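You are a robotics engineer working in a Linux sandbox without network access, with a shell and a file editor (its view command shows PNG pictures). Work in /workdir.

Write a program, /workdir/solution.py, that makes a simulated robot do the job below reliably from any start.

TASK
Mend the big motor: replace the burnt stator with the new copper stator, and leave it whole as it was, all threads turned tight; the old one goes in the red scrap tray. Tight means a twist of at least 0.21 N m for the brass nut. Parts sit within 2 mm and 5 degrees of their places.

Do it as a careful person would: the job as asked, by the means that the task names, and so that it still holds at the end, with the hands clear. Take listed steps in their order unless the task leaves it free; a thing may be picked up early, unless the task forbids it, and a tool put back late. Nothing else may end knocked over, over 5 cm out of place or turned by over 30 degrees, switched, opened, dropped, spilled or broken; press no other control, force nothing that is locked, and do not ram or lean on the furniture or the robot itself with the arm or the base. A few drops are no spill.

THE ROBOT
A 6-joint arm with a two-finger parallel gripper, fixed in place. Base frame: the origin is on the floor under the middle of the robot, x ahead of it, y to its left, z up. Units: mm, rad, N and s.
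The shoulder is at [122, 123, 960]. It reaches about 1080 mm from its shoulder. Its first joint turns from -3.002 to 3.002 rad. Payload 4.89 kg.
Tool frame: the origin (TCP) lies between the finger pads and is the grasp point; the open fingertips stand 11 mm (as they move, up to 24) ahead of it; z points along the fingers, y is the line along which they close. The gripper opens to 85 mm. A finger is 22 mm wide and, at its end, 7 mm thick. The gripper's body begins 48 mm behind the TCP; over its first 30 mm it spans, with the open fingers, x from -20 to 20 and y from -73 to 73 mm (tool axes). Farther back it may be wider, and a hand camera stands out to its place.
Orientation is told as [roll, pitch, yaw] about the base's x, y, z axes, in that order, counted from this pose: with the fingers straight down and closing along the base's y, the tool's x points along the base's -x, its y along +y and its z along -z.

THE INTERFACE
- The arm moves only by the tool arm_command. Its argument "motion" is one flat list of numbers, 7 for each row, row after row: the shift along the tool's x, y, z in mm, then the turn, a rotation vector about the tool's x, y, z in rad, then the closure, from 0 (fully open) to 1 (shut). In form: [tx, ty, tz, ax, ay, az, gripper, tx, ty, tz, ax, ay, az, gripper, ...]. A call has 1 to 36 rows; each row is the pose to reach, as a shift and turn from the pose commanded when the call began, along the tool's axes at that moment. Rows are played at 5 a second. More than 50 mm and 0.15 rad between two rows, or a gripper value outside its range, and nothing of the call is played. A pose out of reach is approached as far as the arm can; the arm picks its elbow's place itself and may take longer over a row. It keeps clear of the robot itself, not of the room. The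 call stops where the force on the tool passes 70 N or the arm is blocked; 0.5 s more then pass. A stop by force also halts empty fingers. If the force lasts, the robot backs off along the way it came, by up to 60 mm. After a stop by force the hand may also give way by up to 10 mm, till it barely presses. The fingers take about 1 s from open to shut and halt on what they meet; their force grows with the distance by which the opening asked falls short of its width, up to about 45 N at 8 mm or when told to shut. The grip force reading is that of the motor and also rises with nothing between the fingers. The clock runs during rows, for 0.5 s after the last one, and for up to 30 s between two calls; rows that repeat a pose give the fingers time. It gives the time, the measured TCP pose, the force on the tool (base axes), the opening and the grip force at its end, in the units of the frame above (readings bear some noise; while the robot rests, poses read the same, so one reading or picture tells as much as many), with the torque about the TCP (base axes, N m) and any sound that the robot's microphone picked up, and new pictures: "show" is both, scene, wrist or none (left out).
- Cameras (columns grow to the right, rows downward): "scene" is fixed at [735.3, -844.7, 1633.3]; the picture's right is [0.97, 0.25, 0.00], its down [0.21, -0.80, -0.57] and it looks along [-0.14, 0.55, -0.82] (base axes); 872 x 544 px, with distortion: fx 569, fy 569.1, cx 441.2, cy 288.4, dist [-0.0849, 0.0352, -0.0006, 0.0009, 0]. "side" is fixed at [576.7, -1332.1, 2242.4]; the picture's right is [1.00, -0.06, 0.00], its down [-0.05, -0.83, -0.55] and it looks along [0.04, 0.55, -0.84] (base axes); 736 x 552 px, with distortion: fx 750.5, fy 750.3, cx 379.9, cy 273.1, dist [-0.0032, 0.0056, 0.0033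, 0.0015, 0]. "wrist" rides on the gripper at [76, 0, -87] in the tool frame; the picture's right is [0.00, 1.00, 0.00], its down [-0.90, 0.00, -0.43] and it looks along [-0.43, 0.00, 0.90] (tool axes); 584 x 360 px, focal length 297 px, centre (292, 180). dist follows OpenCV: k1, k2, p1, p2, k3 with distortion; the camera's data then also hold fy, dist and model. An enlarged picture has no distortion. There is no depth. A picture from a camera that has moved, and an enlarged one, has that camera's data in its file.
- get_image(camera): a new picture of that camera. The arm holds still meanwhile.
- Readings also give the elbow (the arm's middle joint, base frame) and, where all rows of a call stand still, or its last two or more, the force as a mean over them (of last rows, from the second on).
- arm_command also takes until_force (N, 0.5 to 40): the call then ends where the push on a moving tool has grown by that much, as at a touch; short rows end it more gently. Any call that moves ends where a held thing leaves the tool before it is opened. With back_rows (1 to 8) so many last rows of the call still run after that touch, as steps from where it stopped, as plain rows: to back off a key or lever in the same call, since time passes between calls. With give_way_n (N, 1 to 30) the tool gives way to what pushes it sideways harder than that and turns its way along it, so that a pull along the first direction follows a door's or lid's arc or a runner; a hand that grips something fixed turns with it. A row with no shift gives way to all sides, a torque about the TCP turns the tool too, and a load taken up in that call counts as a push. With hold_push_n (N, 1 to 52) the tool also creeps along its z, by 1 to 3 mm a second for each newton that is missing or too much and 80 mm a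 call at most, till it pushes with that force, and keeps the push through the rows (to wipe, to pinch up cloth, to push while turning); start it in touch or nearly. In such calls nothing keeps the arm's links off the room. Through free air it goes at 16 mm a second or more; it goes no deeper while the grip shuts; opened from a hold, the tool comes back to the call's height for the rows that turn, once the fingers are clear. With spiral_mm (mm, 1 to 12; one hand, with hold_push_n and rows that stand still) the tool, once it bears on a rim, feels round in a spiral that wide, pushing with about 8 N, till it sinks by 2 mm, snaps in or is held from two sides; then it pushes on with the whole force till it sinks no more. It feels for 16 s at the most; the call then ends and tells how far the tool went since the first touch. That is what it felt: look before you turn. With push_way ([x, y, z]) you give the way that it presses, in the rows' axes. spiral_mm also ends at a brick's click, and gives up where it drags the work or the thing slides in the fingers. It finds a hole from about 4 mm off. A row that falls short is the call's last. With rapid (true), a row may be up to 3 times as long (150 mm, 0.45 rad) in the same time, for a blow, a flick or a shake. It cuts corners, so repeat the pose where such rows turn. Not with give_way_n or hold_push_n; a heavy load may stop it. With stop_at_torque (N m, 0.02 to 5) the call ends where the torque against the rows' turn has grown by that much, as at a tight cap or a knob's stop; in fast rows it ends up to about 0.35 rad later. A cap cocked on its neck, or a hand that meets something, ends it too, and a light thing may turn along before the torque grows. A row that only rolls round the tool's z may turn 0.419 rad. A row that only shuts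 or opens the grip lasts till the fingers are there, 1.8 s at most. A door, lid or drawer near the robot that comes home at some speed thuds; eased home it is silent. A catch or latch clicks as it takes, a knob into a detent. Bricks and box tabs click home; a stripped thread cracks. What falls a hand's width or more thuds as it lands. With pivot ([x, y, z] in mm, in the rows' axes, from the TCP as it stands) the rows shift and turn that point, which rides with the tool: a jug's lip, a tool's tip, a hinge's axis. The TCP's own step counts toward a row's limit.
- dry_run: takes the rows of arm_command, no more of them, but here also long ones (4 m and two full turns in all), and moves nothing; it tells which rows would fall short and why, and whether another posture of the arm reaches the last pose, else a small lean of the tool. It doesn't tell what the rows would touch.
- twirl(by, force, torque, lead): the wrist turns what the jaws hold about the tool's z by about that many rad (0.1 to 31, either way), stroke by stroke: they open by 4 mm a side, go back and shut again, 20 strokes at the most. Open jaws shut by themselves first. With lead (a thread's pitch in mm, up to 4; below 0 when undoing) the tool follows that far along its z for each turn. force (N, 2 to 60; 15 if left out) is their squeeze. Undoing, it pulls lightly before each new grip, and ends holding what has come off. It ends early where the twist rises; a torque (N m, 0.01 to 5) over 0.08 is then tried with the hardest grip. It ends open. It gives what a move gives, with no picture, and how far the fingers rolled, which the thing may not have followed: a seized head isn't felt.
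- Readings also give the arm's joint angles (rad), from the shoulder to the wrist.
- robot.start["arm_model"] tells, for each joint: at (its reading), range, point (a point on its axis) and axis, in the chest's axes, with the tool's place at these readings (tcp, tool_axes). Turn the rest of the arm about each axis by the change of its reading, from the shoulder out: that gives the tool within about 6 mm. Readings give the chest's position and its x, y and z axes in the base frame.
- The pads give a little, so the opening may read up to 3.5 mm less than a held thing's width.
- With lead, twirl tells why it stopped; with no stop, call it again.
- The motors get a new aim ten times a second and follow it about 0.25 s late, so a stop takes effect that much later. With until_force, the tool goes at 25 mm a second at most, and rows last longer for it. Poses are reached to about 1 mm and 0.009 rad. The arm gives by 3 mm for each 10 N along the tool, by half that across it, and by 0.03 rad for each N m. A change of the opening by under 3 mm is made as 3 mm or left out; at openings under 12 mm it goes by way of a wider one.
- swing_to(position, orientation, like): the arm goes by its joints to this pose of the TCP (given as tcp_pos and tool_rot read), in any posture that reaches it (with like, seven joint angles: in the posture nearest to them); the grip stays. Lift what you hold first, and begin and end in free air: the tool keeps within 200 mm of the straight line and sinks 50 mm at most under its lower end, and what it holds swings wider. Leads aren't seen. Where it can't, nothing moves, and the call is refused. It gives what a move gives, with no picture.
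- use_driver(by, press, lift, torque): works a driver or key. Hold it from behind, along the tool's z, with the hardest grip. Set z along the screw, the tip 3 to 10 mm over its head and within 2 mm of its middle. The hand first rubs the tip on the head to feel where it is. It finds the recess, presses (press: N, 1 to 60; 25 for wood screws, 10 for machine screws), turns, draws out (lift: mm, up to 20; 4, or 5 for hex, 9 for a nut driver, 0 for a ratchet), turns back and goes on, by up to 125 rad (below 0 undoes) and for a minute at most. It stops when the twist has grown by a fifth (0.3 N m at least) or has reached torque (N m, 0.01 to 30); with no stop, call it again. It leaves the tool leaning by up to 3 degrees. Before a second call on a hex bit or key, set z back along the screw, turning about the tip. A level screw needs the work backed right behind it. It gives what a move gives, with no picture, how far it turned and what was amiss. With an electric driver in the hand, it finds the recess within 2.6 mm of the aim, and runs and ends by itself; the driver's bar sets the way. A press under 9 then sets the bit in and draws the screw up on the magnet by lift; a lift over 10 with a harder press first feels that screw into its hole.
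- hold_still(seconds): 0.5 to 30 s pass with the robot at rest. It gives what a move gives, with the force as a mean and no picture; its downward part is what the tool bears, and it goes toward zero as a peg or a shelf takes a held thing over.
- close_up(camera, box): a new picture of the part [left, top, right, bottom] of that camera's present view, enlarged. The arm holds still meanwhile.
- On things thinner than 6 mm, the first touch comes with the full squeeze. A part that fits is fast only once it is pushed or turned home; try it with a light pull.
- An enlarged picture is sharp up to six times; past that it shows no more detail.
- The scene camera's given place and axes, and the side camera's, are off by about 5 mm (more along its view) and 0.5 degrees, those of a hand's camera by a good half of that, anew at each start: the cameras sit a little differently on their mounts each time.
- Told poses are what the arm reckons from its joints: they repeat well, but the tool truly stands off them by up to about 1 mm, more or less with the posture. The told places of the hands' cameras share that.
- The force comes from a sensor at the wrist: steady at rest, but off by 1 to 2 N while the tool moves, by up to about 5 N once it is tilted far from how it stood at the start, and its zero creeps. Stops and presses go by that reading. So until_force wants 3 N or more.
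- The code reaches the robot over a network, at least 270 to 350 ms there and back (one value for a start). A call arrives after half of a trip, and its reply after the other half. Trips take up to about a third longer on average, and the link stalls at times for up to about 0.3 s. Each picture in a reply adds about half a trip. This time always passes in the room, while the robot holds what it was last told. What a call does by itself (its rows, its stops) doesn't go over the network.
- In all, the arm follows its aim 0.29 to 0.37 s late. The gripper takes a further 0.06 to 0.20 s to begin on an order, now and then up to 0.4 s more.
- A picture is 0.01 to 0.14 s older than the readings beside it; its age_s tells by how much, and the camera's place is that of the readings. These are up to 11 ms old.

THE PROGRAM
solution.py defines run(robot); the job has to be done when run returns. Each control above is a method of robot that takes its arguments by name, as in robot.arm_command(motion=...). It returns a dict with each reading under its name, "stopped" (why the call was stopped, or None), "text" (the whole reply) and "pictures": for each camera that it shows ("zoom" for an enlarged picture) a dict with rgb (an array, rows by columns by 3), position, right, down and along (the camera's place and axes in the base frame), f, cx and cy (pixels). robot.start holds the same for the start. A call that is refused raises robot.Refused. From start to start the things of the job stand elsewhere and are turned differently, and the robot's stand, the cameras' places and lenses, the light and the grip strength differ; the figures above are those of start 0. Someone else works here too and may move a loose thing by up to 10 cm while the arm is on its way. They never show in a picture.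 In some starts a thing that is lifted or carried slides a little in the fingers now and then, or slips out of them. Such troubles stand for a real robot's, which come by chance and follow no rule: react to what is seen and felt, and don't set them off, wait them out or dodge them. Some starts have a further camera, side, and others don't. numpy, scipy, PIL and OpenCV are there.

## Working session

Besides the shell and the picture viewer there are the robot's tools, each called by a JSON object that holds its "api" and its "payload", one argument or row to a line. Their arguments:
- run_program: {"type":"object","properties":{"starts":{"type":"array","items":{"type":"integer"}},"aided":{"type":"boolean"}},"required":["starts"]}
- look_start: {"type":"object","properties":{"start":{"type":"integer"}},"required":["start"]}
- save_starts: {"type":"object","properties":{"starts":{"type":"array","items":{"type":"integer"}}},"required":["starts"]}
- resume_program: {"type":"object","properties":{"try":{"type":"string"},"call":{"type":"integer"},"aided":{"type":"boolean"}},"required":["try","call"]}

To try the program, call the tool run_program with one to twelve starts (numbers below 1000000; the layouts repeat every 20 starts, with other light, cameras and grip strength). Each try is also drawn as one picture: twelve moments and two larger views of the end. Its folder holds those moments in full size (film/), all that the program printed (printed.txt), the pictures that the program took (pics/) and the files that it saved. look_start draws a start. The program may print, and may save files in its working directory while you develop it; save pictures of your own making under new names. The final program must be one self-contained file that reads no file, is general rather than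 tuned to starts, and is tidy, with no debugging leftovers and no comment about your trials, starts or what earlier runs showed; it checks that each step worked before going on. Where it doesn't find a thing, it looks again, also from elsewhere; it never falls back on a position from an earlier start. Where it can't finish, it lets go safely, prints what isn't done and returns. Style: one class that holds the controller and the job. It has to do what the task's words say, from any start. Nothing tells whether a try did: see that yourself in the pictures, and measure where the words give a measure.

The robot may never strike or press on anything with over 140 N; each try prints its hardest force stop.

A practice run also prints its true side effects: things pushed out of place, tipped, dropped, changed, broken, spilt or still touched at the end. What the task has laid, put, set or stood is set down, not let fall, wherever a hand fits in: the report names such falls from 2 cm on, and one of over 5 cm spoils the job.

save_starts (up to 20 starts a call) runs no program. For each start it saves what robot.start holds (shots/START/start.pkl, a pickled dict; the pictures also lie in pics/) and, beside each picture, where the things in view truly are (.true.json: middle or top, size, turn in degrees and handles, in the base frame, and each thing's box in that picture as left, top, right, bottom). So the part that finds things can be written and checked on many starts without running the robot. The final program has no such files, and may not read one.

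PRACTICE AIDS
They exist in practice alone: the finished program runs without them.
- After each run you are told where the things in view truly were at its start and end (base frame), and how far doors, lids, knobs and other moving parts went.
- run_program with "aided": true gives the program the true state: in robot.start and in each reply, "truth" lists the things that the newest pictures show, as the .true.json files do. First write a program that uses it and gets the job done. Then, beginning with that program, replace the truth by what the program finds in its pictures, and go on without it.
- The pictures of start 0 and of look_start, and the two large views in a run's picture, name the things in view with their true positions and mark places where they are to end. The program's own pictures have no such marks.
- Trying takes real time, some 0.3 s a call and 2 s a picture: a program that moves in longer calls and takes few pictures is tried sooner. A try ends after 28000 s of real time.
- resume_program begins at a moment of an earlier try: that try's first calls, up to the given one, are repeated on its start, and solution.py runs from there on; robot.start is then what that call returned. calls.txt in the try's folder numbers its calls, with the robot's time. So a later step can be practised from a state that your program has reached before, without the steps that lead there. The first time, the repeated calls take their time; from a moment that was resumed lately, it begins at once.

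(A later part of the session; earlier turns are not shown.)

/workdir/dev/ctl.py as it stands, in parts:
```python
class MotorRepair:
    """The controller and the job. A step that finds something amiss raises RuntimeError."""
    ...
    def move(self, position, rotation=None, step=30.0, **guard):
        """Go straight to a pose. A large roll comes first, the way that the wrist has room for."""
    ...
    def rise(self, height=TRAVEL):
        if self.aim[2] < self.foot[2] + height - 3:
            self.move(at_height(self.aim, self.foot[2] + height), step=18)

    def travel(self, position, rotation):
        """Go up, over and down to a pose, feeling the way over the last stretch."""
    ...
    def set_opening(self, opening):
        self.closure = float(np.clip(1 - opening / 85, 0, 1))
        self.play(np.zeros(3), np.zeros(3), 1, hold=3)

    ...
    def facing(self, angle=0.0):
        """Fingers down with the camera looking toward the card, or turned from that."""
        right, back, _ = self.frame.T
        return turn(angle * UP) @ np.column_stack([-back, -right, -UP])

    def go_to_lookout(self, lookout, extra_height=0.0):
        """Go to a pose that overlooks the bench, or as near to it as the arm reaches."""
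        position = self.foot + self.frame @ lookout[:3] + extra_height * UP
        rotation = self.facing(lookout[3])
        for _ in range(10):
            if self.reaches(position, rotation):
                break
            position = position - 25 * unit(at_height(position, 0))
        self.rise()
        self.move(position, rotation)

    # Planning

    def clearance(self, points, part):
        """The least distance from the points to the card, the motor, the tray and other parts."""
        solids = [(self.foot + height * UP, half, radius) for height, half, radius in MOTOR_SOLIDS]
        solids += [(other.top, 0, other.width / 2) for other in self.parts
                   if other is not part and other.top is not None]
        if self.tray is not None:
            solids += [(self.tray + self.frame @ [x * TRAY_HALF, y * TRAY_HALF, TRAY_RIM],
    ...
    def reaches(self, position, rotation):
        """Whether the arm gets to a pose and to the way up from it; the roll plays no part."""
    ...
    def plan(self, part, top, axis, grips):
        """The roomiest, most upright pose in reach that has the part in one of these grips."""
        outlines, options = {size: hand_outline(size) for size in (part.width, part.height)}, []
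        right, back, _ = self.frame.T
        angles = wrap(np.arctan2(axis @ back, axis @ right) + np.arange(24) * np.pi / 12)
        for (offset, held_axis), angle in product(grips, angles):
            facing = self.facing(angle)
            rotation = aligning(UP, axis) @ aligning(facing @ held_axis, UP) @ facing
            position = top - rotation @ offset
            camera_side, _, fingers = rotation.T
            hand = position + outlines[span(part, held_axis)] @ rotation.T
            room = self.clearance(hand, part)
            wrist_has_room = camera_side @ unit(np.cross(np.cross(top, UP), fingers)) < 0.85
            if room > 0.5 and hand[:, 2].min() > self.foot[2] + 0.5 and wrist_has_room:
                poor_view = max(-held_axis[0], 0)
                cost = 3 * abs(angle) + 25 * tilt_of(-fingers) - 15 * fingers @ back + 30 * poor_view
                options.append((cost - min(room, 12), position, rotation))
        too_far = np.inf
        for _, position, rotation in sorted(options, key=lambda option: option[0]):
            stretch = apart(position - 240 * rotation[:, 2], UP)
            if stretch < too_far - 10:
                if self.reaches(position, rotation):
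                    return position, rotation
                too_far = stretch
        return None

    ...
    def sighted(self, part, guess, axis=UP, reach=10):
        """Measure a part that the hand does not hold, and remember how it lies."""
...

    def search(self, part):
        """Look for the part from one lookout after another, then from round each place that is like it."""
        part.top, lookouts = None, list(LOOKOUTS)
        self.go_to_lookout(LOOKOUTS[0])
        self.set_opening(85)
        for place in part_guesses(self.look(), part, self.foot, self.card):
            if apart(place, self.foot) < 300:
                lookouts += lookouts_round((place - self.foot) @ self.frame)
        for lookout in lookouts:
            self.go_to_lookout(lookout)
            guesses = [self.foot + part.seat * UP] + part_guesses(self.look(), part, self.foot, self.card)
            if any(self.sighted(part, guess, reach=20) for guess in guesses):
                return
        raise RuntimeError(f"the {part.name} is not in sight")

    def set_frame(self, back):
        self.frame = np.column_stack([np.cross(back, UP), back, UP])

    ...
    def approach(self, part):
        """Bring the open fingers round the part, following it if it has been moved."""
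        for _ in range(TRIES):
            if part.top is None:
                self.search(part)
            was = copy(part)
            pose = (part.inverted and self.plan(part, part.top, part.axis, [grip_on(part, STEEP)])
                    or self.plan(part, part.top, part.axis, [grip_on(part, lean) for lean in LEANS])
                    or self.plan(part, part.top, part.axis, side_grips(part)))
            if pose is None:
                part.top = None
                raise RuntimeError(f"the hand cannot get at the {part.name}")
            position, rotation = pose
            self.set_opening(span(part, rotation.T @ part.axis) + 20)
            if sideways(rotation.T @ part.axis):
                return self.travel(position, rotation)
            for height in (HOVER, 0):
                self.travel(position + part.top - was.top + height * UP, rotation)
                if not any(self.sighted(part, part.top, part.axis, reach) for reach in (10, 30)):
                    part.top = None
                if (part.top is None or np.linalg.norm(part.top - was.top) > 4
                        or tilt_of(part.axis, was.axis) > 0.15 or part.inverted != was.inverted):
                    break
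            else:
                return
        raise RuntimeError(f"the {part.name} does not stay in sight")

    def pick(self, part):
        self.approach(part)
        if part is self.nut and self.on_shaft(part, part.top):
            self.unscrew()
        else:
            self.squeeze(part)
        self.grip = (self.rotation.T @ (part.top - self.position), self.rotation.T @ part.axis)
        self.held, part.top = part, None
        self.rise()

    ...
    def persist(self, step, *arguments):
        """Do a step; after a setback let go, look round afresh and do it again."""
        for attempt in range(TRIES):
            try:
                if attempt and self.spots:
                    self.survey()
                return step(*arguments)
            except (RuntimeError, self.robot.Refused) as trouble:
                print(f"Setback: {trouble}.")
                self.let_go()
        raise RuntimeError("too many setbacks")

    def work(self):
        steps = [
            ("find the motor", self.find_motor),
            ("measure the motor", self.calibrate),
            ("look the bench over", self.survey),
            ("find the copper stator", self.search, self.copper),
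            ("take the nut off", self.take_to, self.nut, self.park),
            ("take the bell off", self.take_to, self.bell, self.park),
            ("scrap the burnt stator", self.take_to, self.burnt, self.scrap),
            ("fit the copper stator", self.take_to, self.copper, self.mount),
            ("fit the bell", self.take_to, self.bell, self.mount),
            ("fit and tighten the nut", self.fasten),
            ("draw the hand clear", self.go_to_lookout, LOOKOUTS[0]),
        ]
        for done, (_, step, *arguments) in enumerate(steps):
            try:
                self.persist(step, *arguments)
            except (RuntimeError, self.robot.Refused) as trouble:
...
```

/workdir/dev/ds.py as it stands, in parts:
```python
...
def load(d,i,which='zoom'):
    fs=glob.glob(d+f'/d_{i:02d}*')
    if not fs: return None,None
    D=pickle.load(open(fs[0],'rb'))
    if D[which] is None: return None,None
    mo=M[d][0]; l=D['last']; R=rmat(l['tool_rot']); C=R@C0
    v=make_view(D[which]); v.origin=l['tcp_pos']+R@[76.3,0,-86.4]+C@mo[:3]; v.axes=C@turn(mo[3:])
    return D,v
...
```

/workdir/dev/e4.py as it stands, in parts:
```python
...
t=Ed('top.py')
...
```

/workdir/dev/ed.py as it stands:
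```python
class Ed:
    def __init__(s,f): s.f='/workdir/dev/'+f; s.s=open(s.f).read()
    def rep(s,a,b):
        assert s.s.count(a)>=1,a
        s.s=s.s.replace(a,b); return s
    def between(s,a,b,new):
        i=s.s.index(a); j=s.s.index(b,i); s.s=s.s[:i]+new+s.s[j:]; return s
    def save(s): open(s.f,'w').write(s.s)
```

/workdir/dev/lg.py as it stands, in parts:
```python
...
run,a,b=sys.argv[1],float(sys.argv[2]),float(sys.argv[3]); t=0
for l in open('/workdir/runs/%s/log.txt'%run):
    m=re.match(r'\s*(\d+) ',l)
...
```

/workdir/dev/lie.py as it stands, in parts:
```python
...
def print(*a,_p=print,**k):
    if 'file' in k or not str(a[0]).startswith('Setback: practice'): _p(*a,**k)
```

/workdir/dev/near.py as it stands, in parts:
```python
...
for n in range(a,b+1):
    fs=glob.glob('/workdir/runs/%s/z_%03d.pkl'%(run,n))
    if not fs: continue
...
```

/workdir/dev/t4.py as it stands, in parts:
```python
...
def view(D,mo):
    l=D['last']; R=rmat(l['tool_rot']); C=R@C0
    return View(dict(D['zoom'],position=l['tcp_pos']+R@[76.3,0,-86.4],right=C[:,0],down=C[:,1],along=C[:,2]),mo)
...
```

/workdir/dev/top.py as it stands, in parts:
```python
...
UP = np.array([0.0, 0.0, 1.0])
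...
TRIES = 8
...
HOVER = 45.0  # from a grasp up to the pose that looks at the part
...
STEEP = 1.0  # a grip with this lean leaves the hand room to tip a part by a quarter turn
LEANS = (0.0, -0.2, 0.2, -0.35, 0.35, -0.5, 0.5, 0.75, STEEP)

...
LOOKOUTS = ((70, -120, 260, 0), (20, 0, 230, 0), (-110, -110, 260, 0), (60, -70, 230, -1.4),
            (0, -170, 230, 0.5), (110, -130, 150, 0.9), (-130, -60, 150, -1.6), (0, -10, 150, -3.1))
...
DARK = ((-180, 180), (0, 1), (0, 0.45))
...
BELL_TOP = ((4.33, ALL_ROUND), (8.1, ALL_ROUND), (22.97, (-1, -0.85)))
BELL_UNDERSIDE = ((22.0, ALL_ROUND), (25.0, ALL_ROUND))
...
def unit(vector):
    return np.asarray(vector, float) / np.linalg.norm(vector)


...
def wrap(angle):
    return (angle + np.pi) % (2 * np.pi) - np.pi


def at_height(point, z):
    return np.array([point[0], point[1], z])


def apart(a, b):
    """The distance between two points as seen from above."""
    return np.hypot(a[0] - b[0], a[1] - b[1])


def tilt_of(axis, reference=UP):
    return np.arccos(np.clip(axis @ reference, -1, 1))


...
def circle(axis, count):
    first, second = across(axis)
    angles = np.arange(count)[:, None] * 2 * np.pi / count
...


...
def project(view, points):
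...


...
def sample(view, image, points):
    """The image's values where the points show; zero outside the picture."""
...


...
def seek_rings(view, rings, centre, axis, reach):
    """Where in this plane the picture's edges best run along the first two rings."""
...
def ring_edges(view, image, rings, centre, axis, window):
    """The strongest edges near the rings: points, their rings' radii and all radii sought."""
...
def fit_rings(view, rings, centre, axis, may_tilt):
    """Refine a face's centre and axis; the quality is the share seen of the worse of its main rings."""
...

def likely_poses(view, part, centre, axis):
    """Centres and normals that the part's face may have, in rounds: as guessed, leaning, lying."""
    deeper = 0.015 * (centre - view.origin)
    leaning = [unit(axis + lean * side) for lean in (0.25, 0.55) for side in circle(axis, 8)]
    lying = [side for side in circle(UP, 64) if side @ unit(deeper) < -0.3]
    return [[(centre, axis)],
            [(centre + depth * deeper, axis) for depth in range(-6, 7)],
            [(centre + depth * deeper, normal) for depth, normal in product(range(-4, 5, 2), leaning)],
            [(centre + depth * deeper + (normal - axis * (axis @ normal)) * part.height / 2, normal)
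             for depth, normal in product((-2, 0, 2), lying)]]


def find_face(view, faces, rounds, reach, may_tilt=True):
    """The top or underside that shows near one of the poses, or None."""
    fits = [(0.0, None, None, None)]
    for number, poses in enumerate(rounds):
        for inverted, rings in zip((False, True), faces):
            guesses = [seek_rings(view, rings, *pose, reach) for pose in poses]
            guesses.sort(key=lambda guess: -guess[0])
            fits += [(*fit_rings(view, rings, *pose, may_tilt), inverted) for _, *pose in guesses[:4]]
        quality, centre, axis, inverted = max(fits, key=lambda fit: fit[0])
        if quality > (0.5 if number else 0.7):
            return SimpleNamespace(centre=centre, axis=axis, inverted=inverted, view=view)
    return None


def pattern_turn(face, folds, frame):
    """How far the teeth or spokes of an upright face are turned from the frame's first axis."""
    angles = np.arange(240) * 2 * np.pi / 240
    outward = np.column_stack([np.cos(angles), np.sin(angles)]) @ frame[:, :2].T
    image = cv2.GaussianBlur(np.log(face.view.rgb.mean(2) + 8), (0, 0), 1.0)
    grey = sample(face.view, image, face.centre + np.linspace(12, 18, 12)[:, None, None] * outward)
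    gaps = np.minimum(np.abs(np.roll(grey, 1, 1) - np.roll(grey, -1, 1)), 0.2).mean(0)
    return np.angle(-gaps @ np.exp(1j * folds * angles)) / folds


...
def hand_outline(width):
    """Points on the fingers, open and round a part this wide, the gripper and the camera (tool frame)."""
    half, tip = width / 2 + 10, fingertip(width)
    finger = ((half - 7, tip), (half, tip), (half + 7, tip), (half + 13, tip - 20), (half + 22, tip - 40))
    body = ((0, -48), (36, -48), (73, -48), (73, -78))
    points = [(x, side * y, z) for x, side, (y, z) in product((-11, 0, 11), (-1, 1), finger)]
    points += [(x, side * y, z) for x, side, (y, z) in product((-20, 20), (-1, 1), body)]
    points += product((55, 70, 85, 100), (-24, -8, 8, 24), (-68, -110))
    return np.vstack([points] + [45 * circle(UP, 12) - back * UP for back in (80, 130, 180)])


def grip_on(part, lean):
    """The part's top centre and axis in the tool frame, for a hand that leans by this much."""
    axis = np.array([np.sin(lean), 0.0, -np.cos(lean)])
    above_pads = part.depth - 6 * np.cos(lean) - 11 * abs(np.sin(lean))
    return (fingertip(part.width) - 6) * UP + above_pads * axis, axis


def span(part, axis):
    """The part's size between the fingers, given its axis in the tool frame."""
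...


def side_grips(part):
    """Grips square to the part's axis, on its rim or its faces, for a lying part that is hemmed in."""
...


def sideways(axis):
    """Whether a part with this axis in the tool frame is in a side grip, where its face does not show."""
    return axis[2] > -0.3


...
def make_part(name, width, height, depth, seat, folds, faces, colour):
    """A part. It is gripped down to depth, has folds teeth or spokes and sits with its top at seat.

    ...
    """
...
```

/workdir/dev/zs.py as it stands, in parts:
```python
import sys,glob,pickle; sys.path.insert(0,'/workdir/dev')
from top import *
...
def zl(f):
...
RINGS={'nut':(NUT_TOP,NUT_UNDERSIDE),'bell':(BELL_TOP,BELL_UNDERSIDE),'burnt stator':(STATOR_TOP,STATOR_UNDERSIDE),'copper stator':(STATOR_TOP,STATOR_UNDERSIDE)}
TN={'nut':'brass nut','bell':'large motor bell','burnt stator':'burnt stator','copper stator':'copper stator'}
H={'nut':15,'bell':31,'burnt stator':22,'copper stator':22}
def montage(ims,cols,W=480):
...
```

```bash
cd /workdir/dev; cat > seen.py <<'E'
import sys; sys.path.insert(0,'/workdir/dev')
from zs import *
run,name,a,b=sys.argv[1],sys.argv[2],int(sys.argv[3]),int(sys.argv[4]); ims=[]
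L=open('/workdir/runs/%s/log.txt'%run).read().split('\n')
for n in range(a,b+1):
    fs=glob.glob('/workdir/runs/%s/z_%03d.pkl'%(run,n))
    if not fs: continue
    D=pickle.load(open(fs[0],'rb')); t=D['truth'].get(TN[D['part']])
    if D['part']==name and t and apart(D['args'][0],t['centre'])<45:
        l=[l for l in L if l.endswith(' z%d'%n)][0]; q=l.split(' q ')[1][:4]
        im=D['view'].rgb[:,:,::-1].astype(np.uint8).copy(); cv2.putText(im,'%d q%s %s'%(n,q,D['result'] is not None),(4,26),0,0.9,(0,255,255),2); ims.append(im)
        p=project(D['view'],D['args'][0]); cv2.circle(im,(int(p[0]),int(p[1])),4,(255,0,0),-1)
print(len(ims)); montage(ims[:16],4,330)
E
grep -n 'RAISE search\|search(bell' ../runs/029_start4/log.txt | head -4; grep -B1 'RAISE search' ../runs/029_start4/log.txt | head -2 | cut -c1-160; grep -A4 -m1 'search(bell' ../runs/029_start4/log.txt | cut -c1-160;  grep -B3 'RAISE approach the hand cannot' ../runs/029_start4/log.txt | grep measure | cut -c1-190
```

```text
150:   467 search(bell)
313:   !RAISE search the bell is not in sight
322:   1084 search(bell)
485:   !RAISE search the bell is not in sight
    1056 measure bell [ 924.59 -668.68  772.06] -> !None q 0.22 true [560.0, -478.0, 765.0] tilt 90 yaw 164.0 z208
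   !RAISE search the bell is not in sight
   467 search(bell)
    look wrist f47
    look wrist f48
    474 measure bell [ 608.59 -366.68  811.56] -> !None q 0.93 true [560.0, -478.0, 765.0] tilt 90 yaw 164.0 z49
    474 measure bell [ 606.59 -350.68  772.06] -> !None q 0.32 true [560.0, -478.0, 765.0] tilt 90 yaw 164.0 z50
    2658 measure copper stator [ 624.59 -470.68  763.06] -> [ 625.46 -470.14  760.57] q 0.67 tilt 24.5 true [632.0, -476.0, 761.0] tilt 90 yaw 63.0 z586
    2693 measure copper stator [ 624.59 -470.68  763.06] -> [ 626.33 -470.41  759.39] q 0.52 tilt 24.5 true [632.0, -476.0, 761.0] tilt 90 yaw 63.0 z596
    2725 measure copper stator [ 624.59 -468.68  763.06] -> [ 626.49 -469.9   758.9 ] q 0.63 tilt 24.2 true [632.0, -476.0, 761.0] tilt 90 yaw 63.0 z605
    2757 measure copper stator [ 624.59 -470.68  763.06] -> [ 626.06 -470.06  759.76] q 0.66 tilt 24.2 true [632.0, -476.0, 761.0] tilt 90 yaw 63.0 z614
    2792 measure copper stator [ 624.59 -468.68  763.06] -> [ 626.25 -469.76  759.61] q 0.63 tilt 24.0 true [632.0, -476.0, 761.0] tilt 90 yaw 63.0 z624
```

```bash
cd /workdir/dev; python3 seen.py 029_start4 bell 47 210; cp m.png m1.png; python3 zs.py 4 330 029_start4/z_586 029_start4/f_048 029_start2/z_181 029_start2/f_178; python3 -c "
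import cv2,numpy as np
cv2.imwrite('m.png',np.vstack([cv2.imread('m1.png'),cv2.imread('m.png')]))"; sed -n 150,313p ../runs/029_start4/log.txt | grep -c look; sed -n 150,162p ../runs/029_start4/log.txt | cut -c1-90
```

```text
19
24
   467 search(bell)
    look wrist f47
    look wrist f48
    474 measure bell [ 608.59 -366.68  811.56] -> !None q 0.93 true [560.0, -478.0, 765.0]
    474 measure bell [ 606.59 -350.68  772.06] -> !None q 0.32 true [560.0, -478.0, 765.0]
    474 measure bell [ 560.59 -476.68  772.06] -> !None q 0.32 true [560.0, -478.0, 765.0]
    474 measure bell [ 594.59 -248.68  772.06] -> !None q 0.22 true [560.0, -478.0, 765.0]
    474 measure bell [ 832.59 -468.68  772.06] -> !None q 0.16 true [560.0, -478.0, 765.0]
    474 measure bell [ 884.59 -450.68  772.06] -> !None q 0.14 true [560.0, -478.0, 765.0]
    look wrist f55
    496 measure bell [ 608.59 -366.68  811.56] -> !None q 0.97 true [560.0, -478.0, 765.0]
    496 measure bell [ 612.59 -362.68  772.06] -> !None q 0.29 true [560.0, -478.0, 765.0]
    496 measure bell [ 582.59 -212.68  772.06] -> !None q 0.26 true [560.0, -478.0, 765.0]
```

View /workdir/dev/m.png

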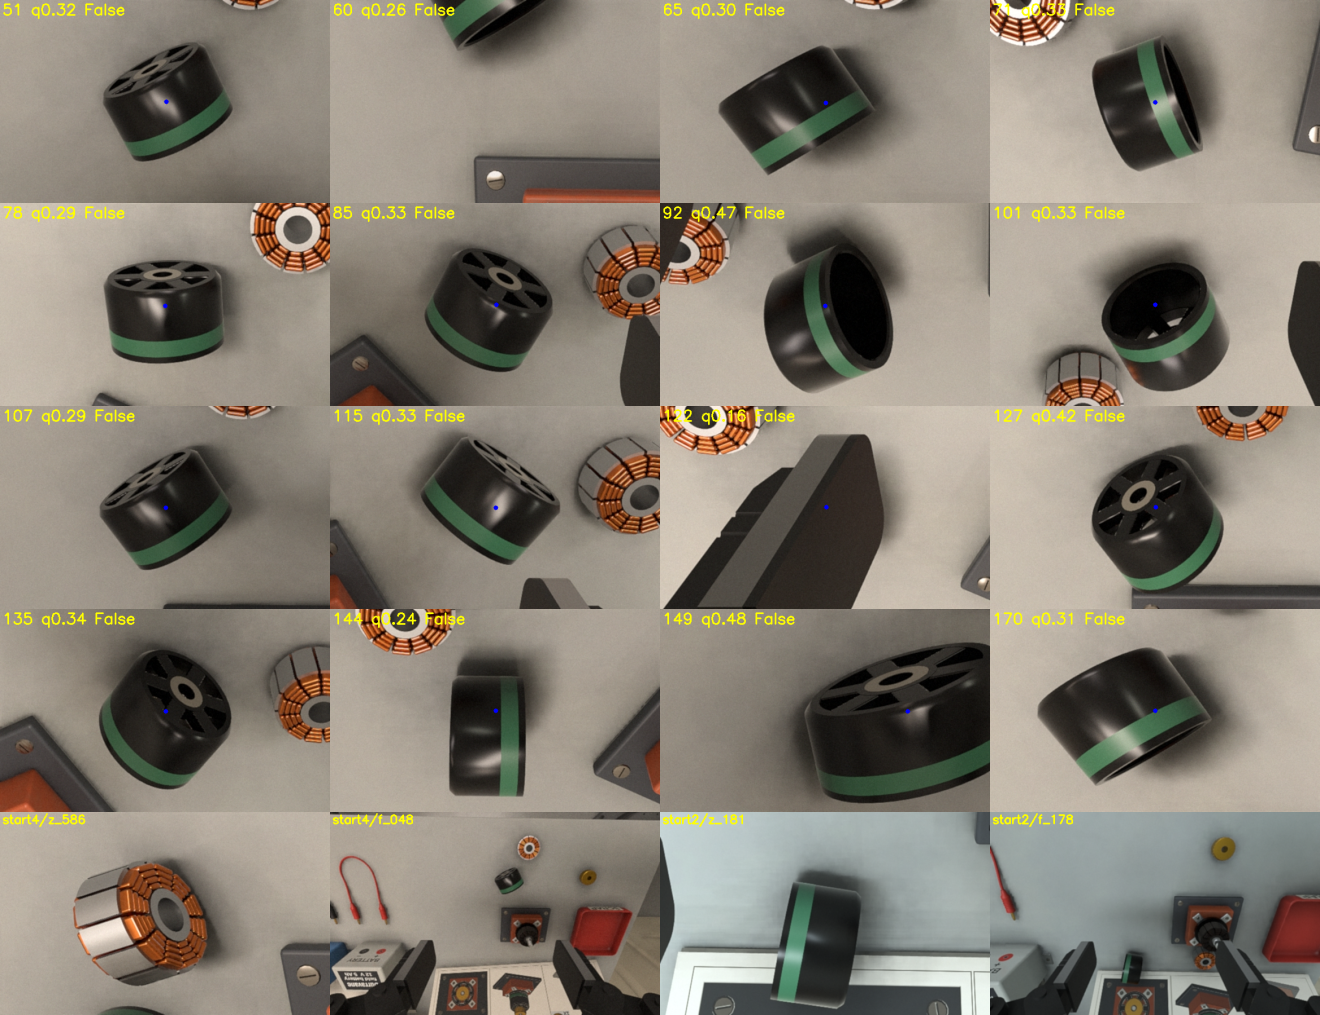

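```bash
cd /workdir/dev; python3 - <<'E'
from zs import *
bell=make_part("bell", 50, 31, 22, 70.5, 6, (BELL_TOP, BELL_UNDERSIDE), DARK)
ims=[]
for n in (85,127,135,92,101):
    D=zl('/workdir/runs/029_start4/z_%03d.pkl'%n); v=D['view']
    R=likely_poses(v,bell,D['args'][0],UP)[3]
    rings=BELL_TOP if n not in(92,101) else BELL_UNDERSIDE
    g=sorted([seek_rings(v,rings,*p,20) for p in R],key=lambda g:-g[0])[:6]
    print(n,'px/mm %.1f'%(v.focal[0]/np.linalg.norm(v.origin-D['args'][0])))
    for x in g[:4]:
        f=fit_rings(v,rings,x[1],x[2],True); print('   %.2f'%x[0],x[1],x[2],'obl %.0f'%np.degrees(tilt_of(unit(v.origin-x[1]),x[2])),'-> q %.2f'%f[0],f[1],f[2])
    f=fit_rings(v,rings,g[0][1],g[0][2],True)
    im=cv2.resize(v.rgb[:,:,::-1].astype(np.uint8),None,fx=3,fy=3,interpolation=cv2.INTER_CUBIC)
    pts,r,s=ring_edges(v,cv2.GaussianBlur(v.rgb,(0,0),0.8),rings,f[1],f[2],0.35)
    for p,rr in zip(pts,r):
        ok=abs(np.linalg.norm(p-f[1])-rr)<0.12; q=(project(v,p)+0.5)*3; cv2.circle(im,(int(q[0]),int(q[1])),1,(0,255,0) if ok else (0,0,255),-1)
    c=((project(v,f[1])+.5)*3).astype(int); w=130 if rings is BELL_TOP else 350
    ims.append(cv2.resize(cv2.copyMakeBorder(im,400,400,400,400,0)[c[1]+400-w:c[1]+400+w,c[0]+400-w:c[0]+400+w],(300,300)))
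cv2.imwrite('m.png',np.hstack(ims))
E
```

```text
85 px/mm 4.0
   0.90 [ 556.95 -492.88  769.42] [-0.29 -0.96 -0.  ] obl 66 -> q 0.28 [ 556.2  -491.31  766.45] [-0.27 -0.96 -0.02]
   0.85 [ 558.64 -496.89  776.31] [-0.29 -0.96 -0.  ] obl 66 -> q 0.24 [ 555.97 -490.7   765.44] [-0.28 -0.96 -0.01]
   0.76 [ 556.82 -492.48  768.67] [-0.2  -0.98 -0.  ] obl 64 -> q 0.33 [ 555.57 -489.9   764.13] [-0.26 -0.96 -0.01]
   0.71 [ 560.33 -500.9   783.21] [-0.29 -0.96 -0.  ] obl 66 -> q 0.33 [ 555.92 -490.56  765.2 ] [-0.28 -0.96 -0.01]
127 px/mm 4.0
   0.92 [ 552.83 -494.97  772.57] [-0.29 -0.96 -0.  ] obl 54 -> q 0.31 [ 556.51 -491.44  767.12] [-0.26 -0.97 -0.01]
   0.88 [ 552.84 -495.02  772.57] [-0.2  -0.98 -0.  ] obl 56 -> q 0.29 [ 556.4  -491.51  767.29] [-0.27 -0.96 -0.01]
   0.84 [ 548.1  -499.59  779.81] [-0.2  -0.98 -0.  ] obl 56 -> q 0.32 [ 556.54 -491.37  767.09] [-0.26 -0.96 -0.  ]
   0.83 [ 548.09 -499.51  779.81] [-0.29 -0.96 -0.  ] obl 54 -> q 0.34 [ 556.59 -491.37  767.04] [-0.26 -0.96 -0.01]
135 px/mm 4.0
   0.89 [ 556.05 -491.13  766.82] [-0.29 -0.96 -0.  ] obl 56 -> q 0.34 [ 556.21 -491.58  767.44] [-0.27 -0.96 -0.01]
   0.88 [ 558.09 -497.51  774.06] [-0.29 -0.96 -0.  ] obl 56 -> q 0.27 [ 556.06 -491.18  766.98] [-0.27 -0.96 -0.  ]
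   0.83 [ 556.05 -491.23  767.07] [-0.2  -0.98 -0.  ] obl 54 -> q 0.31 [ 556.07 -491.21  766.98] [-0.27 -0.96 -0.01]
   0.78 [ 560.14 -503.9   781.55] [-0.29 -0.96 -0.  ] obl 56 -> q 0.32 [ 556.07 -491.22  767.04] [-0.27 -0.96 -0.  ]
92 px/mm 4.0
   0.72 [ 563.69 -460.76  768.69] [0.29 0.96 0.  ] obl 63 -> q 0.47 [ 564.97 -462.21  767.22] [ 0.27  0.96 -0.  ]
   0.67 [ 558.67 -454.33  774.26] [0.29 0.96 0.  ] obl 63 -> q 0.31 [ 555.69 -450.21  778.47] [ 0.3   0.96 -0.01]
   0.63 [ 554.56 -448.24  780.39] [0.38 0.92 0.  ] obl 67 -> q 0.16 [ 556.74 -451.16  776.9 ] [0.37 0.93 0.01]
   0.62 [ 552.6  -447.57  783.14] [0.29 0.96 0.  ] obl 63 -> q 0.19 [ 553.37 -449.12  781.8 ] [0.29 0.96 0.01]
101 px/mm 4.0
   0.69 [ 572.98 -450.96  784.07] [0.2  0.98 0.  ] obl 54 -> q 0.33 [ 571.28 -454.21  779.37] [0.22 0.98 0.02]
   0.65 [ 573.25 -451.59  783.52] [0.29 0.96 0.  ] obl 52 -> q 0.10 [ 572.83 -452.01  783.32] [ 0.29  0.96 -0.01]
   0.64 [ 575.55 -446.66  789.66] [0.2  0.98 0.  ] obl 54 -> q 0.29 [ 575.56 -447.53  788.4 ] [0.2  0.98 0.  ]
   0.61 [ 574.25 -446.81  788.56] [0.29 0.96 0.  ] obl 53 -> q 0.14 [ 574.81 -445.14  791.04] [ 0.27  0.96 -0.  ]
```

View /workdir/dev/m.png

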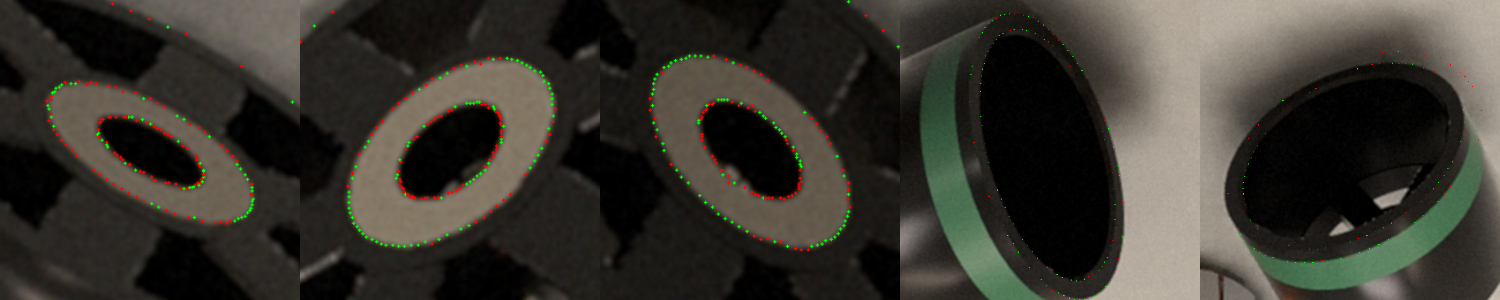

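```bash
cd /workdir/dev; nproc; for r in $(ls ../runs | cut -c1-3 | sort -u | tail -16); do echo -n "$r:$(ls ../runs/${r}_*/z_*.pkl 2>/dev/null | wc -l):$(grep -l ' true ' ../runs/${r}_*/log.txt 2>/dev/null | wc -l) "; done; echo; cat q4.py | head -40
```

```text
2
014:0:0 015:0:0 016:0:3 017:0:0 018:0:0 019:0:0 020:641:10 021:663:10 022:0:0 023:485:6 024:516:12 025:545:0 026:521:0 027:46:0 028:286:0 029:2372:8 
import sys; sys.path.insert(0,'/workdir/dev')
from zs import *
import top as T, time
from multiprocessing import Pool
cv2.setNumThreads(1)
def one(f):
    D=zl(f); t=D['truth'].get(TN[D['part']]); a=D['args']; v=D['view']
    if not t: return None
    c=np.array(t['centre']); guess=a[0]; axis=a[1] if len(a)>1 else UP
    near=np.linalg.norm(guess-c)<45; far=np.linalg.norm(guess-v.origin)>230
    if near and D['part']!='nut' and 785<c[2]<800 and t['tilt']<5: return None
    if not near and int(f[-7:-4])%4: return None
    if near and t['tilt']>5 and int(f[-7:-4])>95 and 'start31' not in f and 'start34' not in f: return None
    qs={}
    fr=T.fit_rings
    def spy(view,rings,*b):
        r=fr(view,rings,*b); k=RINGS[D['part']].index(rings); qs[k]=max(qs.get(k,0),r[0]); return r
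    T.fit_rings=spy; t0=time.process_time()
    face=T.find_face(v,RINGS[D['part']],likely_poses(v,SimpleNamespace(height=H[D['part']]),guess,axis),20 if far else 10); T.fit_rings=fr
    dt=time.process_time()-t0
    ok=face and np.linalg.norm(face.centre-face.axis*H[D['part']]/2-c)
    return f[14:-4],D['part'],near,far,t['tilt'],qs,face and (face.inverted,np.degrees(tilt_of(face.axis)),ok),dt
if __name__=='__main__':
    fs=sorted(sum([glob.glob('/workdir/runs/'+p+'/z_*.pkl') for p in sys.argv[1:]],[]))
    with Pool() as P: R=[r for r in P.map(one,fs,4) if r]
    pickle.dump(R,open('/workdir/dev/q4.pkl','wb')); print(len(R))
```

```bash
cd /workdir/dev; cat > q6.py <<'E'
import os; os.environ['OMP_NUM_THREADS']='1'; os.environ['OPENBLAS_NUM_THREADS']='1'
import sys; sys.path.insert(0,'/workdir/dev')
from zs import *
import random
from multiprocessing import Pool
cv2.setNumThreads(1)
def kind(f):
    D=pickle.load(open(f,'rb')); t=D['truth'].get(TN[D['part']]); a=D['args']
    if not t or np.linalg.norm(a[0]-D['view'].origin)<230: return None
    c=np.array(t['centre'])
    if np.linalg.norm(a[0]-c)>60: return 'neg'
    if np.linalg.norm(a[0]-c)<40 and 5<t['tilt']<175 : return 'pos'
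def one(x):
    f,k=x; D=zl(f); t=D['truth'][TN[D['part']]]; v=D['view']; c=np.array(t['centre']); h=H[D['part']]; out=[]
    for number,poses in enumerate(likely_poses(v,SimpleNamespace(height=h),D['args'][0],UP)):
        for inv,rings in enumerate(RINGS[D['part']]):
            g=sorted([seek_rings(v,rings,*p,20) for p in poses],key=lambda g:-g[0])[:4]
            for s,ce,ax in g:
                q,ce,ax=fit_rings(v,rings,ce,ax,True)
                s2=seek_rings(v,rings,ce,ax,0.5)[0] if q>0.1 else 0
                out.append((number,inv,s,s2,q,np.linalg.norm(ce-ax*h/2-c),np.degrees(tilt_of(ax)),np.degrees(tilt_of(ax,unit(v.origin-ce))),ce[2]))
    return f[14:-4],k,D['part'],t['tilt'],np.array(out)
if __name__=='__main__':
    fs=sorted(sum([glob.glob('/workdir/runs/'+p+'/z_*.pkl') for p in ('020*','021*','023*','029*')],[]))
    ks=[(f,kind(f)) for f in fs]; random.seed(1)
    pos=[x for x in ks if x[1]=='pos']; neg=[x for x in ks if x[1]=='neg']; print(len(pos),len(neg),flush=True)
    sel=random.sample(pos,min(170,len(pos)))+random.sample(neg,300)
    with Pool() as P: R=P.map(one,sel,4)
    pickle.dump(R,open('/workdir/dev/q6.pkl','wb')); print(len(R))
E
timeout 3000 python3 q6.py
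```

```text
365 2108
Still running in the background as job /tmp/bash_jobs.1000/18a1bc5c0258 (pid 6640).
```

```bash
cd /workdir/dev; cat > q7.py <<'E'
import pickle,numpy as np
np.set_printoptions(precision=2,suppress=True,linewidth=170)
R=pickle.load(open('q6.pkl','rb'))
for part in ('nut','bell','burnt stator','copper stator'):
  for inv in (0,1):
    T=[];F=[]
    for n,k,p,tt,A in R:
        if p!=part: continue
        A=A[A[:,1]==inv]
        good=(A[:,5]<8)&(np.abs(A[:,6]-min(tt,180-tt))<8)
        if k=='pos' and good.any(): a=A[good]; T.append(a[(a[:,3]+a[:,4]).argmax()])
        bad=A[:,5]>25
        if bad.any(): a=A[bad]; F.append((a[(a[:,3]+a[:,4]).argmax()],n))
    if not F: continue
    print(part,inv,'true n',len(T),'false n',len(F))
    if T:
        T=np.array(T); T=T[np.argsort(T[:,7])]
        print('  T',' '.join('%.0f:%.2f/%.2f'%(t[7],t[3],t[4]) for t in T[::max(1,len(T)//22)]))
    F.sort(key=lambda f:-f[0][3]-f[0][4]); print('  F',' '.join('%.2f/%.2f(%s,%.0f)'%(f[3],f[4],n[2:].replace('_start',':').replace('/z_','/'),f[6]) for f,n in F[:7]))
E
python3 q7.py
```

```text
nut 0 true n 18 false n 41
  T 52:0.25/0.25 53:0.85/0.92 56:0.26/0.19 60:0.26/0.23 61:0.78/0.78 66:0.74/0.56 66:0.19/0.24 67:0.19/0.11 67:0.22/0.14 68:0.27/0.28 68:0.77/0.67 70:0.80/0.58 70:0.77/0.62 71:0.79/0.47 72:0.73/0.63 72:0.77/0.47 73:0.70/0.41 74:0.46/0.11
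  F 0.54/0.31(9:5/038,91) 0.54/0.30(9:2/031,9) 0.49/0.28(9:5/032,91) 0.38/0.33(9:4/031,14) 0.42/0.27(9:2/042,6) 0.30/0.39(3:32/044,5) 0.31/0.38(9:1/068,12)
nut 1 true n 16 false n 42
  T 52:0.00/0.00 54:0.29/0.31 54:0.27/0.29 60:0.00/0.01 61:0.27/0.20 62:0.26/0.29 66:0.00/0.04 66:0.27/0.21 67:0.26/0.22 68:0.00/0.00 70:0.00/0.00 70:0.00/0.00 71:0.00/0.00 72:0.00/0.00 72:0.30/0.14 74:0.76/0.46
  F 0.61/0.42(9:2/031,7) 0.43/0.27(9:2/042,45) 0.37/0.32(9:1/068,7) 0.40/0.26(9:2/056,2) 0.42/0.23(9:3/047,5) 0.33/0.31(1:28/035,24) 0.41/0.23(9:3/040,27)
bell 0 true n 36 false n 313
  T 10:0.98/0.67 31:0.61/0.34 31:0.62/0.33 33:0.61/0.33 34:0.66/0.36 34:0.67/0.33 34:0.61/0.36 37:0.66/0.31 40:0.97/0.89 40:0.88/0.38 53:0.23/0.16 55:0.95/0.24 56:0.94/0.38 56:0.93/0.37 56:0.90/0.34 64:0.54/0.39 64:0.94/0.49 64:0.58/0.36 64:0.53/0.36 66:0.92/0.39 66:0.93/0.41 66:0.91/0.37 69:0.87/0.34 69:0.51/0.29 70:0.91/0.54 70:0.91/0.48 71:0.91/0.48 71:0.00/0.10 71:0.89/0.48 71:0.91/0.46 71:0.93/0.38 72:0.00/0.07 73:0.85/0.29 74:0.90/0.51 76:0.42/0.26 76:0.31/0.22
  F 0.75/0.36(1:32/149,25) 0.72/0.29(9:2/588,89) 0.75/0.22(1:32/040,24) 0.61/0.36(9:6/278,14) 0.55/0.37(9:2/137,3) 0.59/0.32(1:23/049,10) 0.48/0.43(9:0/061,37)
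bell 1 true n 38 false n 297
  T 6:0.55/0.14 8:0.56/0.20 8:0.55/0.17 8:0.55/0.18 8:0.55/0.11 9:0.54/0.12 9:0.53/0.12 10:0.56/0.13 12:0.72/0.13 41:0.51/0.13 55:0.53/0.24 56:0.24/0.13 56:0.52/0.21 56:0.51/0.20 58:0.30/0.14 60:0.34/0.17 60:0.32/0.16 61:0.23/0.16 62:0.31/0.13 62:0.73/0.41 64:0.00/0.09 65:0.52/0.27 68:0.28/0.16 68:0.43/0.13 70:0.49/0.20 70:0.49/0.22 70:0.73/0.29 71:0.53/0.28 71:0.53/0.26 71:0.25/0.18 71:0.53/0.19 72:0.55/0.26 72:0.81/0.30 73:0.85/0.32 73:0.23/0.14 73:0.49/0.17 74:0.24/0.20 74:0.48/0.21
  F 0.62/0.26(9:4/264,89) 0.56/0.30(9:4/219,5) 0.57/0.23(9:2/090,4) 0.51/0.29(9:6/278,2) 0.59/0.20(9:3/106,90) 0.56/0.21(9:2/623,29) 0.52/0.26(9:2/209,11)
burnt stator 0 true n 12 false n 68
  T 29:0.75/0.54 46:0.58/0.36 52:0.59/0.27 52:0.44/0.26 56:0.57/0.68 56:0.57/0.70 56:0.57/0.69 59:0.64/0.52 62:0.61/0.53 68:0.66/0.49 69:0.52/0.37 72:0.50/0.31
  F 0.41/0.40(1:29/037,5) 0.51/0.27(9:4/535,27) 0.46/0.30(1:29/048,31) 0.49/0.27(0:28/084,27) 0.40/0.33(9:3/174,28) 0.47/0.26(9:4/523,29) 0.51/0.20(9:4/521,21)
burnt stator 1 true n 14 false n 70
  T 34:0.71/0.58 49:0.66/0.50 52:0.66/0.58 52:0.55/0.54 56:0.33/0.11 57:0.32/0.21 57:0.32/0.17 58:0.33/0.26 62:0.32/0.17 64:0.38/0.19 67:0.38/0.20 71:0.34/0.18 73:0.31/0.12 74:0.34/0.19
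  F 0.54/0.29(1:29/049,2) 0.49/0.28(9:4/523,39) 0.45/0.31(9:4/535,17) 0.42/0.30(9:4/521,10) 0.40/0.31(1:29/048,28) 0.45/0.26(3:31/081,20) 0.44/0.26(3:31/110,27)
copper stator 0 true n 14 false n 32
  T 52:0.33/0.21 53:0.31/0.18 53:0.33/0.22 54:0.87/0.86 55:0.87/0.81 55:0.42/0.30 55:0.86/0.88 56:0.87/0.74 56:0.86/0.78 59:0.50/0.23 59:0.49/0.28 60:0.48/0.29 62:0.58/0.26 63:0.28/0.14
  F 0.64/0.37(9:0/281,92) 0.60/0.36(9:0/301,91) 0.51/0.37(9:0/298,92) 0.50/0.34(9:0/278,91) 0.48/0.36(9:0/214,91) 0.44/0.39(9:0/193,90) 0.47/0.34(9:0/215,91)
copper stator 1 true n 8 false n 31
  T 50:0.48/0.21 54:0.40/0.31 59:0.50/0.32 60:0.53/0.33 63:0.32/0.28 63:0.32/0.23 64:0.31/0.23 64:0.33/0.22
  F 0.50/0.38(9:0/278,90) 0.52/0.34(9:0/281,27) 0.49/0.37(9:0/257,90) 0.52/0.30(9:4/624,89) 0.49/0.33(9:0/215,90) 0.50/0.32(9:0/173,91) 0.45/0.37(9:0/214,89)
```

```bash
cd /workdir/dev; cat > q7.py <<'E'
import pickle,numpy as np,collections
R=pickle.load(open('q6.pkl','rb'))
def decide(A,order,off):
    best=None;bq=0
    for i,number in enumerate(order):
        for a in A[A[:,0]==number]:
            q=max(a[4],a[2]-off) if i>1 else a[4]
            if q>bq: bq,best=q,a
        if bq>(0.5 if i else 0.7): return best
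for order,off in (((0,1,2,3),9),((0,1,3,2),9),((0,1,3,2),0.3),((0,1,3,2),0.25),((0,1,3,2),0.2)):
    C=collections.Counter(); odd=[]
    for n,k,p,tt,A in R:
        b=decide(A,order,off)
        r='none' if b is None else 'good' if b[5]<8 and abs(b[6]-min(tt,180-tt))<8 else 'near' if b[5]<30 else 'FALSE'
        C[k,r]+=1
        if r in('near','FALSE'): odd.append('%s %s true%d got%d err%d inv%d s%.2f q%.2f'%(n,p[:5],tt,b[6],b[5],b[1],b[2],b[4]))
    print(order,off,sorted(C.items())); print('   ','\n    '.join(odd[:8]))
E
python3 q7.py
```

```text
(0, 1, 2, 3) 9 [(('neg', 'none'), 300), (('pos', 'good'), 17), (('pos', 'near'), 7), (('pos', 'none'), 146)]
    029_start0/z_281 coppe true90 got31 err18 inv0 s0.76 q0.61
    023_start31/z_098 burnt true90 got30 err17 inv0 s0.44 q0.56
    029_start0/z_176 coppe true90 got32 err18 inv0 s0.66 q0.52
    023_start31/z_144 burnt true90 got30 err17 inv0 s0.52 q0.51
    029_start4/z_624 coppe true90 got24 err17 inv0 s0.69 q0.63
    029_start4/z_605 coppe true90 got24 err17 inv0 s0.69 q0.63
    023_start31/z_190 burnt true90 got29 err17 inv0 s0.46 q0.54
(0, 1, 3, 2) 9 [(('neg', 'none'), 300), (('pos', 'good'), 24), (('pos', 'none'), 146)]
    
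(0, 1, 3, 2) 0.3 [(('neg', 'none'), 300), (('pos', 'good'), 37), (('pos', 'none'), 133)]
    
(0, 1, 3, 2) 0.25 [(('neg', 'none'), 300), (('pos', 'good'), 39), (('pos', 'near'), 1), (('pos', 'none'), 130)]
    021_start23/z_057 bell true90 got90 err8 inv1 s0.76 q0.31
(0, 1, 3, 2) 0.2 [(('neg', 'none'), 300), (('pos', 'good'), 44), (('pos', 'near'), 1), (('pos', 'none'), 125)]
    021_start23/z_057 bell true90 got90 err8 inv1 s0.76 q0.31
```

```bash
cd /workdir/dev; python3 - <<'E'
from ed import Ed
t=Ed('top.py')
t.rep("0.75, STEEP)","0.75, STEEP, 1.2)")
t.rep("return axis[2] > -0.3","return axis[2] > -0.2")
t.between('def likely_poses(','def pattern_turn(','''def likely_poses(view, part, centre, axis):
    """Centres and normals that the part's face may have, in rounds: as guessed, deeper, lying, leaning."""
    deeper = 0.015 * (centre - view.origin)
    lying = [side for side in circle(UP, 64) if side @ unit(deeper) < -0.3]
    leaning = [unit(axis + lean * side) for lean in (0.25, 0.55) for side in circle(axis, 8)]
    return [[(centre, axis)],
            [(centre + depth * deeper, axis) for depth in range(-6, 7)],
            [(centre + depth * deeper + (normal - axis * (axis @ normal)) * part.height / 2, normal)
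             for depth, normal in product((-2, 0, 2), lying)],
            [(centre + depth * deeper, normal) for depth, normal in product(range(-4, 5, 2), leaning)]]


def find_face(view, faces, rounds, reach, may_tilt=True):
    """The top or underside that shows near one of the poses, or None."""
    fits = [(0.0, None, None, None)]
    for number, poses in enumerate(rounds):
        for inverted, rings in zip((False, True), faces):
            guesses = [seek_rings(view, rings, *pose, reach) for pose in poses]
            for score, *pose in sorted(guesses, key=lambda guess: -guess[0])[:4]:
                quality, centre, axis = fit_rings(view, rings, *pose, may_tilt)
                if number > 1:  # at a slant the edges are coarse, and their run tells more than their fit
                    quality = max(quality, score - 0.3)
                fits.append((quality, centre, axis, inverted))
        quality, centre, axis, inverted = max(fits, key=lambda fit: fit[0])
        if quality > (0.5 if number else 0.7):
            return SimpleNamespace(centre=centre, axis=axis, inverted=inverted, view=view)
    return None


''')
t.between('    body = ((0, -48)','def grip_on(','''    points = [(x, side * y, z) for x, side, (y, z) in product((-11, 0, 11), (-1, 1), finger)]
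    points += product(np.linspace(-20, 20, 5), np.linspace(-73, 73, 17), (-48, -78))
    points += product(np.linspace(55, 100, 6), np.linspace(-24, 24, 6), (-68, -110))
    return np.vstack([points] + [45 * circle(UP, 32) - back * UP for back in range(80, 200, 9)])


''')
t.save()
c=Ed('ctl.py')
c.between('''        for _ in range(10):
            if self.reaches(position, rotation):''','    # Planning','''        self.rise()
        for _ in range(10):
            if self.reaches(position, rotation):
                self.move(position, rotation)
                return
            position = position - 25 * unit(at_height(position, 0))

''')
c.rep('''        right, back, _ = self.frame.T
        angles = wrap(''','''        floor = self.foot[2] + (-1.5 if self.held else 0.5)  # a held part is lowered by touch
        right, back, _ = self.frame.T
        angles = wrap(''')
c.rep("hand[:, 2].min() > self.foot[2] + 0.5 and","hand[:, 2].min() > floor and")
c.rep('''    def search(self, part):''','''    def search(self, part, first=0):''')
c.rep("None, list(LOOKOUTS)\n","None, list(LOOKOUTS[first:] + LOOKOUTS[:first])\n")
c.between('''        for _ in range(TRIES):
            if part.top is None:
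                self.search(part)''','    def pick(self','''        for attempt in range(TRIES):
            if part.top is None:
                self.search(part, first=attempt)
            was = copy(part)
            pose = (part.inverted and self.plan(part, part.top, part.axis, [grip_on(part, STEEP)])
                    or self.plan(part, part.top, part.axis, [grip_on(part, lean) for lean in LEANS])
                    or self.plan(part, part.top, part.axis, side_grips(part)))
            if pose is None:
                part.top = None
                continue
            position, rotation = pose
            self.set_opening(span(part, rotation.T @ part.axis) + 20)
            if sideways(rotation.T @ part.axis):
                self.travel(position, rotation)
                return
            for height in (HOVER, 0):
                self.travel(position + part.top - was.top + height * UP, rotation)
                if not any(self.sighted(part, part.top, part.axis, reach) for reach in (10, 30)):
                    part.top = None
                if (part.top is None or np.linalg.norm(part.top - was.top) > 4
                        or tilt_of(part.axis, was.axis) > 0.15 or part.inverted != was.inverted):
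                    break
            else:
                return
        raise RuntimeError(f"the hand cannot get at the {part.name}")

''')
c.save()
E
grep -n "likely_poses" ctl.py; cat top.py ctl.py trace.py lie.py > ../solution.py; python3 -m py_compile ../solution.py; python3 - <<'E'
import sys,time; sys.path.insert(0,'/workdir')
import os; os.chdir('/tmp')
src=open('/workdir/dev/top.py').read()+open('/workdir/dev/ctl.py').read(); exec(src)
m=MotorRepair.__new__(MotorRepair); m.foot=np.array([750,-438,740.]); m.set_frame(unit([1,1,0])); m.held=None
st=make_part('s',41,22,17,61,12,None,None); m.parts=(st,st,st,st); m.tray=np.array([636,-311,740.]); m.card=(m.foot+130*m.frame[:,1],m.frame[:,1]); m.reaches=lambda p,r:True
t=time.time(); r=m.plan(st,np.array([925,-578,762.]),UP,[grip_on(st,l) for l in LEANS]); print(time.time()-t, len(hand_outline(41)))
r=m.plan(st,np.array([925,-578,762.]),UP,[grip_on(st,1.2)]); print(r[0],(r[0]+hand_outline(41)@r[1].T)[:,2].min())
E
```

```text
203:            face = find_face(view, [[hub]], likely_poses(view, part, guess, UP)[:2], 4, may_tilt=False)
205:            face = find_face(view, part.faces, likely_poses(view, part, guess, axis), reach)
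0.07755875587463379 720
[ 911.67443162 -585.69352049  763.40874364] 745.0
```

```bash
cd /workdir/dev; python3 - <<'E'
from ed import Ed
t=Ed('top.py')
t.rep('''def likely_poses(view, part, centre, axis):''','''def likely_poses(view, part, centre, axis, may_lie=False):''')
t.rep("if side @ unit(deeper) < -0.3]","if may_lie and side @ unit(deeper) < -0.3]")
t.save()
c=Ed('ctl.py')
c.rep('''            face = find_face(view, part.faces, likely_poses(view, part, guess, axis), reach)
''','''            rounds = likely_poses(view, part, guess, axis, may_lie=part is not self.held)
            face = find_face(view, part.faces, rounds, reach)
''')
c.save()
E
cat top.py ctl.py trace.py lie.py > ../solution.py; python3 -m py_compile ../solution.py
```

```text
(no output)
```

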